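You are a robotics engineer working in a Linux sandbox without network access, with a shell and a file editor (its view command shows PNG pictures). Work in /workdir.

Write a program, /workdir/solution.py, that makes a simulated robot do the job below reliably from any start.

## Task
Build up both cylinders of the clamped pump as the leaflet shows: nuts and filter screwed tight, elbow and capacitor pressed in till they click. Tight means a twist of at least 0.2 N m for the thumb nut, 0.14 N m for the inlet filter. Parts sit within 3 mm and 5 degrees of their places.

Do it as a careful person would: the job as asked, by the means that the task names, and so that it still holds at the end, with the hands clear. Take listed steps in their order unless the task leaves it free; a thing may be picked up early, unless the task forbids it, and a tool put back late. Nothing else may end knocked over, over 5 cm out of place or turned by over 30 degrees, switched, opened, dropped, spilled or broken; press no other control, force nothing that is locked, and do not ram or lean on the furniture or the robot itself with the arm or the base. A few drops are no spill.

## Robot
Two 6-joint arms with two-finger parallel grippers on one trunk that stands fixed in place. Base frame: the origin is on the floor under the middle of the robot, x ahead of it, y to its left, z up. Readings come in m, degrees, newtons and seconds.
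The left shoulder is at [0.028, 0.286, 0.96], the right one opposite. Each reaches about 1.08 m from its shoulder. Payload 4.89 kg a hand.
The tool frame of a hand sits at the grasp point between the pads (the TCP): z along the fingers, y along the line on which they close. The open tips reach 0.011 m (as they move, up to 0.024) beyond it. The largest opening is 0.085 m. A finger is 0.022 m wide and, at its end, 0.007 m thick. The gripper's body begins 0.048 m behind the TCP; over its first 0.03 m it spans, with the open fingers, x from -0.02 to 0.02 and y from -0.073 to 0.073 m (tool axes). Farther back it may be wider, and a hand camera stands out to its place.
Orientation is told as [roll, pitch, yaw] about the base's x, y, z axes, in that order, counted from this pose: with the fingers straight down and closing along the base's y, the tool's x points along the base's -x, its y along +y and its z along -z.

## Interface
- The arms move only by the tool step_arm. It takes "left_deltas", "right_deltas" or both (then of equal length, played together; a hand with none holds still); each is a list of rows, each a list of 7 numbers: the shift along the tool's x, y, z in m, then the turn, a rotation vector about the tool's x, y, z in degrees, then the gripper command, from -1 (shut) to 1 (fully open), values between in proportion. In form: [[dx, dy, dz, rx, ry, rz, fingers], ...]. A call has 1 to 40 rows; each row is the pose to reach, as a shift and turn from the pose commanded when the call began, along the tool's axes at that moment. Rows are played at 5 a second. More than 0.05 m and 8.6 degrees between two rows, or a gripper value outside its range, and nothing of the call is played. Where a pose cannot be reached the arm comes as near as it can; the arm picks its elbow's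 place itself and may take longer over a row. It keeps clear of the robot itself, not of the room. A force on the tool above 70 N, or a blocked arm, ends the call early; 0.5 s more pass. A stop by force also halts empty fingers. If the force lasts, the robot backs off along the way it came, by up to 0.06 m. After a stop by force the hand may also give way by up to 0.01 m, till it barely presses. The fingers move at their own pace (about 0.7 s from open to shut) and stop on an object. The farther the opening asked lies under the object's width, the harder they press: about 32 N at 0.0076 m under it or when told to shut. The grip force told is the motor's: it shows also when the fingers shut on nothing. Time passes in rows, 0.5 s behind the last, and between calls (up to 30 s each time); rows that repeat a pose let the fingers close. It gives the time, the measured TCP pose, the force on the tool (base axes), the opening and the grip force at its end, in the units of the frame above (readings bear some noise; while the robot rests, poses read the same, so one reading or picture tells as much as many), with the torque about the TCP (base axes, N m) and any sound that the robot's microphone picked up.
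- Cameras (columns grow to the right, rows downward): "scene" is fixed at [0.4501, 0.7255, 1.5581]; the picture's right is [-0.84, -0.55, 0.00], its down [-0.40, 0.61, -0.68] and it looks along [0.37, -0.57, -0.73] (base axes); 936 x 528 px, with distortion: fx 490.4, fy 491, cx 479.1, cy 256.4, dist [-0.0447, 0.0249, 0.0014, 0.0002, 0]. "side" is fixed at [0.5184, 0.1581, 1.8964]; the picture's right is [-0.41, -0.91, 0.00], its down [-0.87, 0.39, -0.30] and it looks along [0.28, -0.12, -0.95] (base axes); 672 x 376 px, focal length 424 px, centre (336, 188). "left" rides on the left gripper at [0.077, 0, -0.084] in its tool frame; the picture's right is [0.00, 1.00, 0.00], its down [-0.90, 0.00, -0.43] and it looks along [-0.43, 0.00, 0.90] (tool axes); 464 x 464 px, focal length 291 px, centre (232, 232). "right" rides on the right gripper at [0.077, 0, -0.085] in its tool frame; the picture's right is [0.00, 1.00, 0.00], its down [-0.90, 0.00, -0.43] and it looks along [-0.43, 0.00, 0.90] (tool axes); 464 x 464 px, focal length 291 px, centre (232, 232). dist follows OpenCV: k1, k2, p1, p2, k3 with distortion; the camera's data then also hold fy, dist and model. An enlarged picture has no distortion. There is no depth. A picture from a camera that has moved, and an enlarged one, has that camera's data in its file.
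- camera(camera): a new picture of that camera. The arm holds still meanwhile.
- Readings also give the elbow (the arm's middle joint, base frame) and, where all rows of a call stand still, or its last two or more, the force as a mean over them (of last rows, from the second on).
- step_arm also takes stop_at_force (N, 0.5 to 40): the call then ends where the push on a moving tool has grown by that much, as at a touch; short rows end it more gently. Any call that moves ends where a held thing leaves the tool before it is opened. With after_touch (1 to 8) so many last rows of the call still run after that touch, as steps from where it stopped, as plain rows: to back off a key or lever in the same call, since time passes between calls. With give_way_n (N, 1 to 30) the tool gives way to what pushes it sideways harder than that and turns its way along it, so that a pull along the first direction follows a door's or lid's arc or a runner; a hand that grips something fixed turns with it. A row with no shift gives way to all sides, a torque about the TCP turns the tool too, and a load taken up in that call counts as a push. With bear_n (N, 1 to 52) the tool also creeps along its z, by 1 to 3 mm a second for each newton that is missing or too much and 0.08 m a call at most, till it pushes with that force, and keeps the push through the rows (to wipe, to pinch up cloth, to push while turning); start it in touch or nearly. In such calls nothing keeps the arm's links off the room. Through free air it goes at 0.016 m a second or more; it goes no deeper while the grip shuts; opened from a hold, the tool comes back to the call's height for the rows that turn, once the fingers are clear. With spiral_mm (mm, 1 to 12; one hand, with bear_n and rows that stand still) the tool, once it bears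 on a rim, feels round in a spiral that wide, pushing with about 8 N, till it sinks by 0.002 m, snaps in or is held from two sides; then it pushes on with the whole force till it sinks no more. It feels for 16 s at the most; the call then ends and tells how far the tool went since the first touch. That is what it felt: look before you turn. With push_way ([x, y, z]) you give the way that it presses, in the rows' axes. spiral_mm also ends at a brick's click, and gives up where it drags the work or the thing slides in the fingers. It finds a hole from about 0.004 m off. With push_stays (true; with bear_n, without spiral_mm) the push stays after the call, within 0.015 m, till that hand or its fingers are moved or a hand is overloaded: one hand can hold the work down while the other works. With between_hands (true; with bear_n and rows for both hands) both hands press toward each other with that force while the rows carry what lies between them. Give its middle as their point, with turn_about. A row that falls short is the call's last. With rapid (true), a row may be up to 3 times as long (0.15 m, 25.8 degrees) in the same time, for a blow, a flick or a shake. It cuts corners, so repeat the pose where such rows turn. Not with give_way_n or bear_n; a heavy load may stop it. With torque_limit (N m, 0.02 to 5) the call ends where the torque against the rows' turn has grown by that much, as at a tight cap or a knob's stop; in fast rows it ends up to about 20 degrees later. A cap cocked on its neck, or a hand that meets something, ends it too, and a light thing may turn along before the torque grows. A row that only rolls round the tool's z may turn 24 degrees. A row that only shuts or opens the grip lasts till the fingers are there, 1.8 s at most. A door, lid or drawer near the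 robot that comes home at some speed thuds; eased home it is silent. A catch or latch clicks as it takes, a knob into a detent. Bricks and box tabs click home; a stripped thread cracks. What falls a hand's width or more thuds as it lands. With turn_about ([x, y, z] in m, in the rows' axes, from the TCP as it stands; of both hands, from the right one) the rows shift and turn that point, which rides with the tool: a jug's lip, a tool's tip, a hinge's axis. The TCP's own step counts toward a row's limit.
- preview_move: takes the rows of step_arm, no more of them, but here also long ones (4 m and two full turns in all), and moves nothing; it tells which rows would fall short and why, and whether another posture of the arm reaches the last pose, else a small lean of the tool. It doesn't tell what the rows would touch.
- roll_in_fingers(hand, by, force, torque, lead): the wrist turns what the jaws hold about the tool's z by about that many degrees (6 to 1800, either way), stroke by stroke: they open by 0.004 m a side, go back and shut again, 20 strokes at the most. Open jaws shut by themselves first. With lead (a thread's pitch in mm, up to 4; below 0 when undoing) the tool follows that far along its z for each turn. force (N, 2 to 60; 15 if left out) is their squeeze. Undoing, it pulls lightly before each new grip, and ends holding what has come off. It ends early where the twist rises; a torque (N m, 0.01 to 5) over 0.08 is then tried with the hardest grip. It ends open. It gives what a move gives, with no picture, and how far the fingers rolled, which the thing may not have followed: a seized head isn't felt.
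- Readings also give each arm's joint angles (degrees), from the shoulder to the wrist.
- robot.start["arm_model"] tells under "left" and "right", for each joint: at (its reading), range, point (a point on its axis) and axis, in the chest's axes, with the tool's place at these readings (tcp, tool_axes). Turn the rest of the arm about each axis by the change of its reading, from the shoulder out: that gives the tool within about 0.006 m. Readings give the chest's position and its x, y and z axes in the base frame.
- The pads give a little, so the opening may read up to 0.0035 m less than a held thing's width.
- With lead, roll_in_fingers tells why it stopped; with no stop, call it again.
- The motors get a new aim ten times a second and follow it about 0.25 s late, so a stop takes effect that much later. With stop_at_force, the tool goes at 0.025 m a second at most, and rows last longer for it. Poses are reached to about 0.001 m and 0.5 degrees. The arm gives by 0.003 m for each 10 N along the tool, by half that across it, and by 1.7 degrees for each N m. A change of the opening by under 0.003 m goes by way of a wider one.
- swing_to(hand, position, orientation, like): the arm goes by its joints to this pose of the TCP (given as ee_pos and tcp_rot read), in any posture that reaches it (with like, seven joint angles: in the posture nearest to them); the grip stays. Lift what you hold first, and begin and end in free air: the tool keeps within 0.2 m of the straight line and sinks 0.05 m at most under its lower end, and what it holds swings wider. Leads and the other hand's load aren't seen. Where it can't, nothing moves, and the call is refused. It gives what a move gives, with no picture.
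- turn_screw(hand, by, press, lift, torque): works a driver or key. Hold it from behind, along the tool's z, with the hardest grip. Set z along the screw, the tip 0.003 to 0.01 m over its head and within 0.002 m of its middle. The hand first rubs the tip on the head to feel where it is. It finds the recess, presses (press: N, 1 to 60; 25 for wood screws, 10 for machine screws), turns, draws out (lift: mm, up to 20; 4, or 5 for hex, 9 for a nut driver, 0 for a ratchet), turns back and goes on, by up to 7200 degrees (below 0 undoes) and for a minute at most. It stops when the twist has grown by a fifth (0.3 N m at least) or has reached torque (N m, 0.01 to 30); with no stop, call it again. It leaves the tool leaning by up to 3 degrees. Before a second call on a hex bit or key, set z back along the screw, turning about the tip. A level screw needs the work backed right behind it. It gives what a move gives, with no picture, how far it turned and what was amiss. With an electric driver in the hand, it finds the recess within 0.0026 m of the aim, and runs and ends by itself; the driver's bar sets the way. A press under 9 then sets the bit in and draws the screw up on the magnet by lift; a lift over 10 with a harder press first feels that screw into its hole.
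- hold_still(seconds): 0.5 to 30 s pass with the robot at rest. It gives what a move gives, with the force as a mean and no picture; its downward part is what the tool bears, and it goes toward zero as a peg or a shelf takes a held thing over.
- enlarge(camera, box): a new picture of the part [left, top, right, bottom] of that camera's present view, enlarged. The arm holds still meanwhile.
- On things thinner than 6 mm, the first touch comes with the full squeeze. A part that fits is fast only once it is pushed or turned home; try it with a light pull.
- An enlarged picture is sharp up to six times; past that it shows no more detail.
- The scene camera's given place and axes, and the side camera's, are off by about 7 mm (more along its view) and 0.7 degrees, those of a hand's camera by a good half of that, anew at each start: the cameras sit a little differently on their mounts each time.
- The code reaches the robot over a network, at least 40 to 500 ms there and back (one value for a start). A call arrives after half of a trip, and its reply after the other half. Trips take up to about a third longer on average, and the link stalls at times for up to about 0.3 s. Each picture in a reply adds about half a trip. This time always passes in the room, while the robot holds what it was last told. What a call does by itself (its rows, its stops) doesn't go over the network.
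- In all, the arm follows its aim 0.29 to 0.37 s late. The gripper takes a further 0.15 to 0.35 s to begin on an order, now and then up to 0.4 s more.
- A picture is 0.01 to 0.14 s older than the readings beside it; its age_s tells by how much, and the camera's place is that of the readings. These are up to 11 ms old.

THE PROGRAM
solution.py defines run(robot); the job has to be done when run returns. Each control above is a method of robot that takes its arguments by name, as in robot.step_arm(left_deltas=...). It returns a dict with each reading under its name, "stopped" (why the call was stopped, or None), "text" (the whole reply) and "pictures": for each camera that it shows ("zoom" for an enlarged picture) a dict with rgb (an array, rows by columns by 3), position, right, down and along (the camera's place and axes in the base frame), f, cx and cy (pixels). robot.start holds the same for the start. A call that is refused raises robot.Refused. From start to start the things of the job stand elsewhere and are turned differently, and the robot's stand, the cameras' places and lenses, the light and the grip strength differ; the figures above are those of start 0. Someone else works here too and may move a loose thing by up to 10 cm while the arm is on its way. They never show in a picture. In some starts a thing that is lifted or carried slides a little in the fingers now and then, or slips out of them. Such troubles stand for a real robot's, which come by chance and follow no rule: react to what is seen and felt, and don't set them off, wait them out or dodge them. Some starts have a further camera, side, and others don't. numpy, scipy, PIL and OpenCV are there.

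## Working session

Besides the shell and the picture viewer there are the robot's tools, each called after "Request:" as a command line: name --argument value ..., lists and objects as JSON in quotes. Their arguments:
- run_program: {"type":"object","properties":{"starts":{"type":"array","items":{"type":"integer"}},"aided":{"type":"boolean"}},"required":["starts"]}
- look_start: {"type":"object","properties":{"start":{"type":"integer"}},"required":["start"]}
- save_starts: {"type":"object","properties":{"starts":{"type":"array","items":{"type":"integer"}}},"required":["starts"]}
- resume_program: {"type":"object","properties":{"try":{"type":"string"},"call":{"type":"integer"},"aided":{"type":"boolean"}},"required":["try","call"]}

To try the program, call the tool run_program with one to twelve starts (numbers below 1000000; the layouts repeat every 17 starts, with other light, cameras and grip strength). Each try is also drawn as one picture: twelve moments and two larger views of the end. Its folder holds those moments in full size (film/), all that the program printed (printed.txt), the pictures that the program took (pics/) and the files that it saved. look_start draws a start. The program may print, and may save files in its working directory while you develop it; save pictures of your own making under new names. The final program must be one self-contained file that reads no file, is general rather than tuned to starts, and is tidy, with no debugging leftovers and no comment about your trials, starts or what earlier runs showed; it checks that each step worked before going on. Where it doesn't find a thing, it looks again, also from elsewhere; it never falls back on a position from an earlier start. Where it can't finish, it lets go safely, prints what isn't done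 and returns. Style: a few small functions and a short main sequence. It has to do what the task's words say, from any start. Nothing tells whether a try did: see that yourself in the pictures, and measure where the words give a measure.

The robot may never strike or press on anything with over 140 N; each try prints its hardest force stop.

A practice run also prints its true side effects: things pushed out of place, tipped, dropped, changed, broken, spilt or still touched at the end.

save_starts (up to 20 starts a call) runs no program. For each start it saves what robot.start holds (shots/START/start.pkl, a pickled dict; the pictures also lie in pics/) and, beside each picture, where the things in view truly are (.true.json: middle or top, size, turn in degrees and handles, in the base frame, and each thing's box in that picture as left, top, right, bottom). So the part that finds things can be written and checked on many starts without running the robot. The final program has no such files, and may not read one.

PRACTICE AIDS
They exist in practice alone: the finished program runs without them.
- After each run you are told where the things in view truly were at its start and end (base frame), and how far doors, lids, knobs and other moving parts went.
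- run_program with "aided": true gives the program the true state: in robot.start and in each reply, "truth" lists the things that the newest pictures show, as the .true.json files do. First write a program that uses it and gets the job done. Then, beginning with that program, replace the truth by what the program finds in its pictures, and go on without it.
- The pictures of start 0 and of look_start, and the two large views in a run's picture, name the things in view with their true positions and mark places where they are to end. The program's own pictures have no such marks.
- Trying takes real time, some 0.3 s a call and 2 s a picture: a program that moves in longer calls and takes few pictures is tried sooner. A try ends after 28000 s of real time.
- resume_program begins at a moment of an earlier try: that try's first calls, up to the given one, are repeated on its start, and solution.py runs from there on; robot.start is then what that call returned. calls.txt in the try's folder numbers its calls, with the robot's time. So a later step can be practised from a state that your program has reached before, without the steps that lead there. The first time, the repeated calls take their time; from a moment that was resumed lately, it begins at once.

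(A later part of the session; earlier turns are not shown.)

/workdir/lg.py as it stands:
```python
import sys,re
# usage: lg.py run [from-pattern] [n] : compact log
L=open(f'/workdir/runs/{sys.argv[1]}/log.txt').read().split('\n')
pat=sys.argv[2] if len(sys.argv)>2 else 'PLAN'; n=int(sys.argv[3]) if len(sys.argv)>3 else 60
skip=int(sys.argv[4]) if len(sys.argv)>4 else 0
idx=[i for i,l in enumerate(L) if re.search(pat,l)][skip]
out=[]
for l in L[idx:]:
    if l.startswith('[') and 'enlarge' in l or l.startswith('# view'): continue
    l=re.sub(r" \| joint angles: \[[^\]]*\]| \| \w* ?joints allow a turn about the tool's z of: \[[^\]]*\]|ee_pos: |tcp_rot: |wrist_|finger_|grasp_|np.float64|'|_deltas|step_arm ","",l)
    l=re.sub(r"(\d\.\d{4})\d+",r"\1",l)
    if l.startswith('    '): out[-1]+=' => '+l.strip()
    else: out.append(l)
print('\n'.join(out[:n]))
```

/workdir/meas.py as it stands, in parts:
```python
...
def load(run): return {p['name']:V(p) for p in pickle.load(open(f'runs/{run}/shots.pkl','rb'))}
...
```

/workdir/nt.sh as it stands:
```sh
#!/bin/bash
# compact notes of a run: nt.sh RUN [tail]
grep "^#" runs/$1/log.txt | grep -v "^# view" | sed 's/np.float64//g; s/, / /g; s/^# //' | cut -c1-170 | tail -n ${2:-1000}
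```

View /workdir/tmp/v.png

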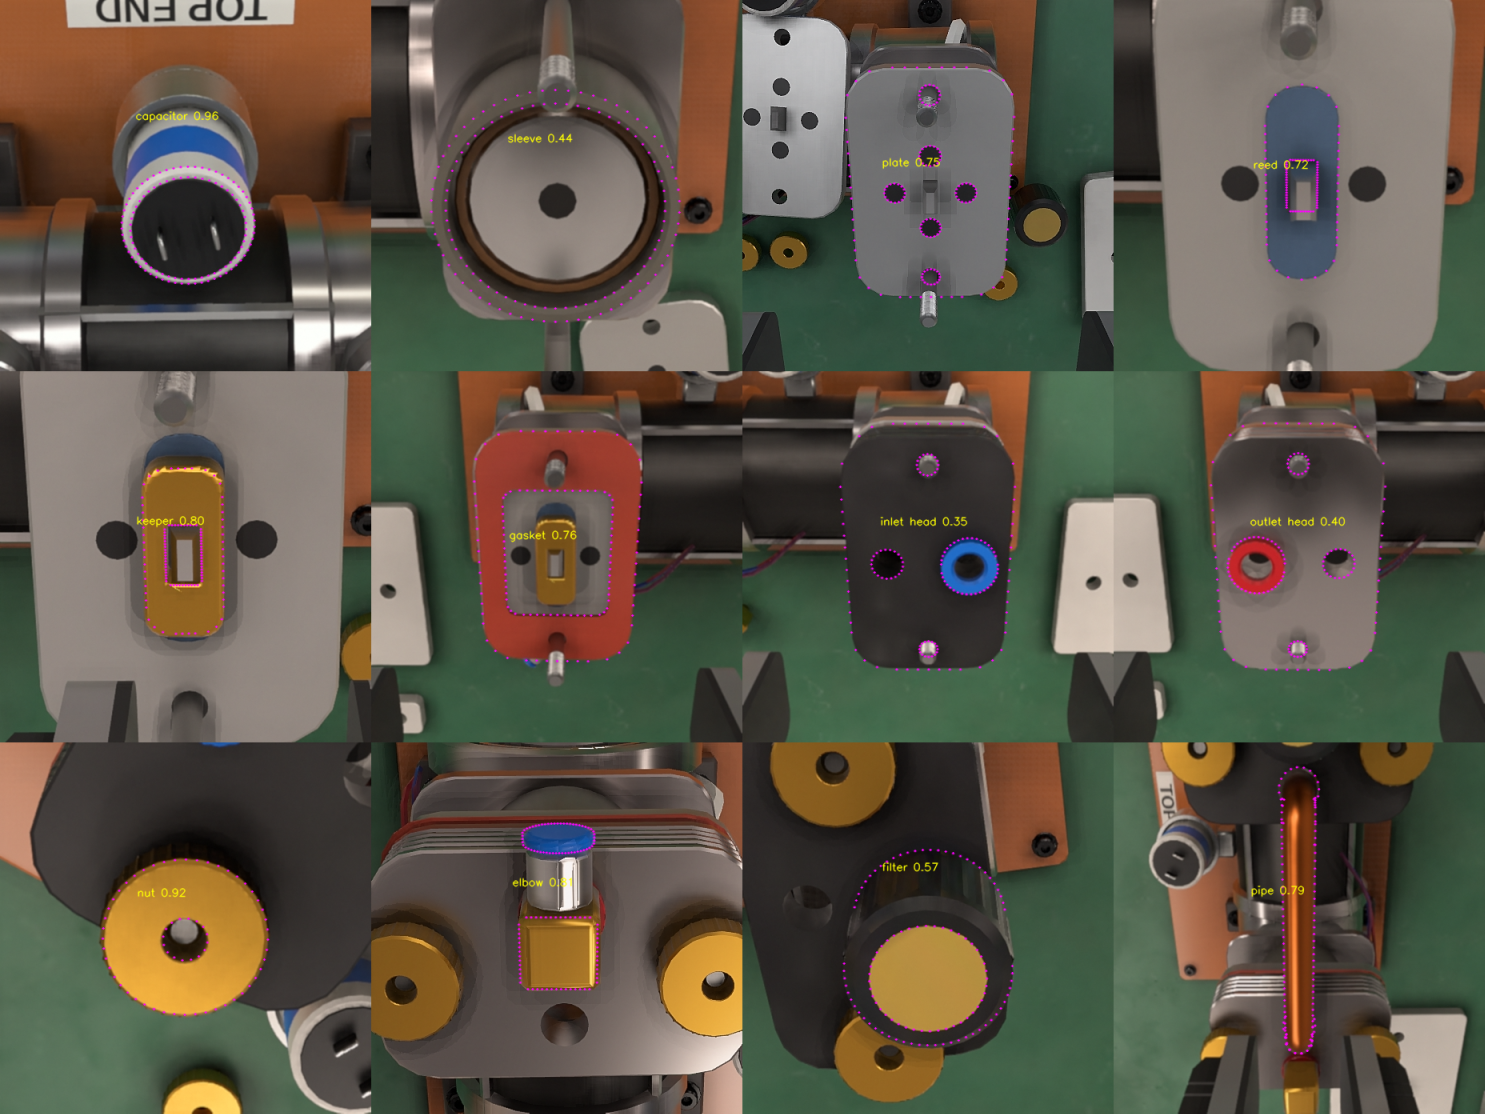

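```bash
cd /workdir && for r in 017_start5 017_start9; do ./nt.sh $r | grep -A9 -E "PLAN (nut|filter).*seat" | grep -E "PLAN|^at" | cut -c1-90; done; python lg.py 017_start5 "roll_in" 7 | cut -c1-520; for r in 017_start5 017_start9; do ./nt.sh $r | grep -A8 -E "PLAN (pipe|capacitor|elbow).*seat" | grep -E "PLAN|^at|truth" | cut -c1-110; done
```

```text
PLAN nut right 0.1 seat lean [0.0 -0.0 0.0] [0.603 -0.298 0.72] 666.8
at [-0.0 0.4 9.0 0.3 0.1 0.2] [0.3 0.2 0.4] []
at [-0.2 -0.1 5.0 0.3 0.1 0.2] [0.3 0.3 1.5] []
at [-0.1 -0.1 4.8 0.6 -0.1 0.4] [0.25 -0.23 7.37] []
at [-0.0 0.0 2.8 0.0 -2.1 -150.8] [0.18 0.06 -0.08] []
at [-0.1 -0.6 1.7 0.2 -2.5 -150.6] [0.01 0.03 -0.06] []
at [0.1 0.5 1.6 0.6 -0.3 -0.3] [0.04 0.19 -0.1] []
PLAN nut right 2.3 seat lean [-0.0 -0.0 0.0] [0.666 -0.142 0.72] 867.3
at [0.0 -0.5 9.3 0.2 -0.2 -0.0] [-0.1 0.5 -0.5] []
at [-0.0 -0.8 5.6 0.1 -0.2 -0.0] [-2.2 1.7 0.5] []
at [-0.1 -0.8 5.5 -0.0 -0.2 0.3] [-1.5 1.79 7.4] []
at [0.3 -0.2 3.2 0.4 -2.4 -149.6] [0.21 0.07 0.11] []
at [0.2 -0.5 1.9 0.2 -2.4 -149.3] [0.04 -0.13 -0.05] []
at [0.0 -0.1 1.9 -0.0 -0.2 10.7] [0.08 0.16 -0.09] []
PLAN nut right 0.4 seat lean [0.0 -0.0 0.0] [0.626 0.172 0.72] 1097.1
at [0.7 0.0 8.5 0.2 -0.1 -0.0] [-0.6 -0.2 -0.3] []
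at [0.2 -0.4 5.2 0.2 -0.1 0.1] [0.4 0.4 0.5] []
at [0.2 -0.5 4.9 -0.7 0.5 -1.1] [0.49 0.08 6.81] []
at [-0.8 -1.3 3.5 -2.2 -3.7 -161.6] [0.73 -0.22 -0.17] []
at [-0.1 -0.5 1.4 -2.5 -1.9 -161.9] [0.43 0.24 -0.08] []
at [0.1 0.0 0.2 -0.1 1.9 2.2] [0.14 -0.06 -0.16] []
PLAN nut right 0.4 seat lean [0.0 -0.0 0.0] [0.626 0.172 0.72] 1346.6
at [-0.2 0.0 9.4 0.1 0.1 0.1] [0.0 0.2 -0.5] []
at [0.3 0.1 5.2 0.1 -0.1 -0.0] [0.3 -3.0 -1.4] []
at [0.4 0.1 5.1 -0.3 0.1 0.1] [0.04 -2.0 7.62] []
at [-0.2 -0.4 3.6 -1.6 -3.9 -160.0] [0.1 -0.03 0.0] []
at [-0.2 0.0 1.6 -1.1 -3.8 -160.1] [0.22 -0.19 0.16] []
PLAN filter left 0.0 seat lean [0.0 -0.0 0.0] [0.626 0.172 0.72] 1669.0
at [-0.6 0.9 11.7 -0.0 0.1 -0.2] [0.3 0.1 -0.9] []
at [-0.7 -0.3 4.7 0.1 0.1 -0.2] [0.2 -0.2 -0.3] []
at [-0.5 -0.9 4.4 -1.1 -0.1 -1.2] [0.09 -0.78 6.13] []
at [-0.7 0.1 0.7 0.1 0.1 -160.7] [0.45 -0.52 -0.61] []
at [-0.5 -0.3 1.4 1.0 0.1 6.9] [0.1 -0.18 -0.02] []
PLAN nut right 0.0 seat lean [-0.0 0.0 0.0] [0.549 -0.281 0.719] 663.0
at [0.1 -0.3 9.6 -0.3 -0.1 0.1] [-0.1 -0.7 -1.0] []
at [-0.4 0.1 5.6 -0.3 -0.1 0.1] [0.3 0.8 -0.2] []
at [-0.5 0.2 5.3 0.7 0.4 -0.4] [-1.31 0.76 7.34] []
at [-0.3 0.6 3.7 0.2 -1.6 -150.0] [0.02 0.06 0.04] []
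at [0.2 0.1 1.4 0.5 -1.7 -149.3] [-0.28 -0.17 0.06] []
at [-0.7 -1.3 0.7 1.1 0.4 -11.2] [0.0 0.07 0.07] []
PLAN nut right 0.0 seat lean [0.0 0.0 -0.0] [0.519 -0.417 0.719] 873.9
at [-0.2 0.2 9.9 0.2 -0.3 -0.1] [-0.5 0.0 -0.3] []
at [-0.5 -0.4 5.4 0.2 -0.2 -0.1] [-0.2 -0.8 0.0] []
at [-0.6 -0.4 5.0 1.0 0.1 -0.6] [-0.68 0.65 7.51] []
at [-0.3 0.9 3.0 0.9 -2.6 -150.2] [0.39 0.17 -0.11] []
at [0.3 -0.4 0.9 0.2 -2.0 -149.6] [-0.09 -0.24 0.05] []
at [-0.2 0.6 0.5 0.4 -1.8 -149.6] [0.12 0.18 -0.11] []
PLAN nut right 0.1 seat lean [0.0 -0.0 0.0] [0.536 -0.069 0.719] 1072.7
at [-0.4 0.7 9.3 -0.3 -0.1 -0.2] [0.6 0.0 -0.4] []
at [-0.1 -0.2 4.7 -0.3 -0.1 -0.2] [-0.3 0.5 -0.6] []
at [-0.2 -0.1 4.7 0.7 -0.0 -0.2] [-0.73 0.26 7.41] []
at [0.5 -0.7 1.7 -1.1 -3.3 -150.2] [-0.22 0.03 0.04] []
at [0.1 -0.5 -0.8 -1.1 -3.0 -150.2] [-0.08 0.0 -0.08] []
at [-0.8 0.7 -1.0 0.8 1.1 10.8] [-0.08 0.25 0.01] []
PLAN nut right 0.5 seat lean [-0.0 0.0 0.0] [0.549 -0.354 0.719] 1281.3
at [-0.1 0.3 9.3 0.1 0.1 -0.3] [-0.3 0.0 0.8] []
at [-0.3 -0.2 4.2 0.1 0.1 -0.3] [0.1 0.6 -0.3] []
at [-0.4 -0.0 3.8 0.5 0.5 0.1] [-0.49 0.04 7.34] []
at [0.9 -0.9 1.5 -0.5 -2.1 -150.0] [-0.02 -0.16 -0.32] []
at [1.1 -1.4 0.1 -0.1 -1.8 -150.4] [-0.04 -0.09 -0.11] []
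at [-0.0 1.7 -0.1 1.4 0.4 -15.3] [0.19 0.06 -0.24] []
PLAN filter right 0.0 seat lean [0.0 -0.0 0.0] [0.514 -0.215 0.719] 1515.1
at [-0.3 1.2 11.3 0.1 0.3 0.1] [-0.4 0.6 0.5] ['snap']
at [-0.8 -0.3 4.8 0.1 0.3 -0.0] [0.5 1.0 0.4] []
at [-0.6 -0.0 4.8 0.5 0.1 -0.5] [-0.55 0.06 7.41] []
at [-0.0 0.4 2.9 -0.0 -1.0 -150.4] [-0.05 0.19 -0.05] []
at [-0.6 0.9 3.4 0.9 -0.2 9.5] [0.09 0.03 0.03] []
[397] roll_in_fingers {hand: right, by: 1800, lead: 1, torque: 0.2799} => clock: 762.2 | [0.8244, -0.0348, 0.9421] | [-0.4, -0.3, -135.8] | force: [0.8, -0.4, -0.6] | mean force: [0.18, 0.06, -0.08] | torque: [0.01, -0.01, -0.01] | gap: 0.0376 | force: 0.2 | fingers rolled: 1050.0 | strokes: 7
# at [-0.0, 0.0, 2.8, 0.0, -2.1, -150.8] [0.18, 0.06, -0.08] []
[398] roll_in_fingers {hand: right, by: 1800, lead: 1, torque: 0.2799} => clock: 827.6 | [0.8239, -0.0347, 0.941] | [-0.3, -0.6, -135.6] | force: [-0.3, 0.4, -0.5] | mean force: [0.01, 0.03, -0.06] | torque: [0.01, 0.01, 0.03] | gap: 0.0376 | force: 0.1 | fingers rolled: 900.0 | strokes: 6
# at [-0.1, -0.6, 1.7, 0.2, -2.5, -150.6] [0.01, 0.03, -0.06] []
[399] roll_in_fingers {hand: right, by: 1800, lead: 1, torque: 0.2799} => clock: 863.7 | [0.8246, -0.0345, 0.9409] | [-0.3, 0.6, 14.7] | force: [0.5, -1.2, 0.9] | mean force: [0.04, 0.19, -0.1] | torque: [-0.01, 0.0, 0.02] | gap: 0.0376 | force: 0.0 | fingers rolled: 254.0 | strokes: 4 | stopped: the twist at the wrist rose to the torque asked for
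# at [0.1, 0.5, 1.6, 0.6, -0.3, -0.3] [0.04, 0.19, -0.1] []
[400] {right: 1 rows, last [-0.0, 0.0, -0.0, -0.0, -0.0, -0.0, -0.2235]} => clock: 864.8 | [0.8246, -0.0345, 0.9409] | [-0.3, 0.6, 14.7] | force: [-0.8, 0.6, 0.2] | mean force: [-0.03, 0.08, 0.06] | torque: [0.04, 0.0, 0.0] | gap: 0.0337 | force: 0.0
PLAN capacitor right 0.2 seat lean [3.0 -6.0 0.0] [0.629 0.108 0.72] 179.7
at [0.2 0.2 20.5 0.1 -0.2 0.1] [0.8 0.3 -1.5] ['thud']
at [-0.2 0.2 -0.1 0.3 -0.1 -0.0] [0.5 0.0 0.3] []
at [-0.0 0.8 -1.2 0.5 0.0 -0.0] [1.5 -2.18 5.5] ['snap']
truth  ['snap']
PLAN sleeve right 0.0 seat lean [-0.0 0.0 0.0] [0.69 -0.272 0.72] 220.4
PLAN elbow right 0.7 seat lean [-0.0 -0.0 0.0] [0.908 -0.135 0.72] 1595.2
at [0.0 0.5 11.2 0.2 0.1 -0.4] [-1.1 -0.6 -0.2] []
at [1.1 -1.1 4.7 0.1 0.1 -0.4] [-0.3 1.4 -1.1] []
at [0.7 -1.7 -2.4 -0.4 -0.4 -0.3] [-1.21 1.67 4.25] ['snap']
truth  ['snap']
PLAN filter left 1.5 STAGE lean [-10.0 -18.0 0.0] [0.951 -0.001 0.72] 1388.2
PLAN pipe right 0.8 seat lean [0.0 -0.0 0.0] [0.782 -0.426 0.72] 1638.2
at [-0.0 0.1 12.0 -0.1 -0.2 0.1] [-0.2 0.0 -0.4] ['snap']
at [0.2 -0.2 8.5 0.2 -0.2 0.1] [0.0 -1.2 0.6] []
at [0.8 -3.1 -2.1 -0.1 -0.4 0.1] [-0.33 -0.57 6.44] []
truth pipe [-0.0 1.0] z[180 220] y-90.0 t0 []
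PLAN capacitor right 0.2 seat lean [2.0 -7.0 0.0] [0.577 -0.19 0.719] 186.9
at [0.1 0.2 20.3 0.1 0.1 0.1] [0.4 0.1 -0.9] []
at [-0.3 0.4 -0.5 0.2 -0.0 0.1] [-0.1 -0.9 3.2] []
at [-0.3 0.2 -1.6 0.3 -0.0 0.1] [-1.16 -0.05 7.08] ['snap']
truth  ['snap']
PLAN sleeve right 0.0 seat lean [0.0 0.0 -0.0] [0.871 -0.382 0.719] 220.0
PLAN elbow right 0.8 seat lean [-0.0 -0.0 0.0] [0.806 -0.422 0.719] 1482.8
at [0.0 -0.2 11.3 -0.1 -0.0 0.0] [-0.8 -0.2 0.7] []
at [0.7 0.2 -1.2 -0.1 -0.0 0.0] [0.0 1.2 1.7] []
at [0.3 -0.0 -2.1 -0.5 -0.3 -0.0] [-0.66 0.47 6.41] ['snap']
truth  ['snap']
PLAN filter right 0.0 seat lean [0.0 -0.0 0.0] [0.514 -0.215 0.719] 1515.1
PLAN pipe right 0.5 seat lean [3.0 -6.0 0.0] [0.984 -0.411 0.719] 1642.8
at [0.6 0.2 11.9 0.0 0.1 -0.1] [-0.2 -0.2 0.1] []
at [0.0 -0.1 9.5 0.1 0.1 -0.1] [0.2 0.3 0.9] []
at [0.1 -5.3 -3.6 -0.1 0.2 -0.6] [-0.15 0.7 6.78] []
truth pipe [-0.0 -1.0] z[180 220] y90.0 t0 []
```

```bash
cd /workdir && cat runs/017_start5/calls.txt | sed -n '395,401p' | cut -c1-300; grep -rn "fingers rolled" runs/01[1-6]*/printed.txt | head -3 | cut -c1-400; ls runs/017_start5; grep -n "fingers rolled" runs/016_start0/log.txt | head -2 | cut -c1-700; python - <<'EOF'
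import pickle
s=pickle.load(open('/workdir/shots/0/start.pkl','rb')); print(s.keys())
EOF
```

```text
395 690.0 s step_arm
396 695.9 s step_arm
397 762.2 s roll_in_fingers
398 827.6 s roll_in_fingers
399 863.7 s roll_in_fingers
400 864.8 s step_arm
401 866.1 s step_arm
calls.txt
film
film.png
log.txt
pics
printed.txt
solution.py
state_00_65.pkl
state_01_88.pkl
state_02_108.pkl
state_03_134.pkl
state_04_157.pkl
state_05_179.pkl
state_06_201.pkl
state_07_226.pkl
state_08_250.pkl
state_09_276.pkl
state_10_300.pkl
state_11_325.pkl
state_12_350.pkl
state_13_378.pkl
state_14_403.pkl
state_15_433.pkl
state_16_485.pkl
state_17_545.pkl
state_18_571.pkl
state_19_622.pkl
views
dict_keys(['stopped', 'text', 'clock', 'left_ee_pos', 'left_tcp_rot', 'left_wrist_force', 'left_torque', 'left_finger_gap', 'left_grasp_force', 'left_joint angles', 'left_elbow', 'right_ee_pos', 'right_tcp_rot', 'right_wrist_force', 'right_torque', 'right_finger_gap', 'right_grasp_force', 'right_joint angles', 'right_elbow', 'chest position', 'chest axes', 'pictures', 'arm_model'])grep: runs/016_start0/log.txt: No such file or directory
```

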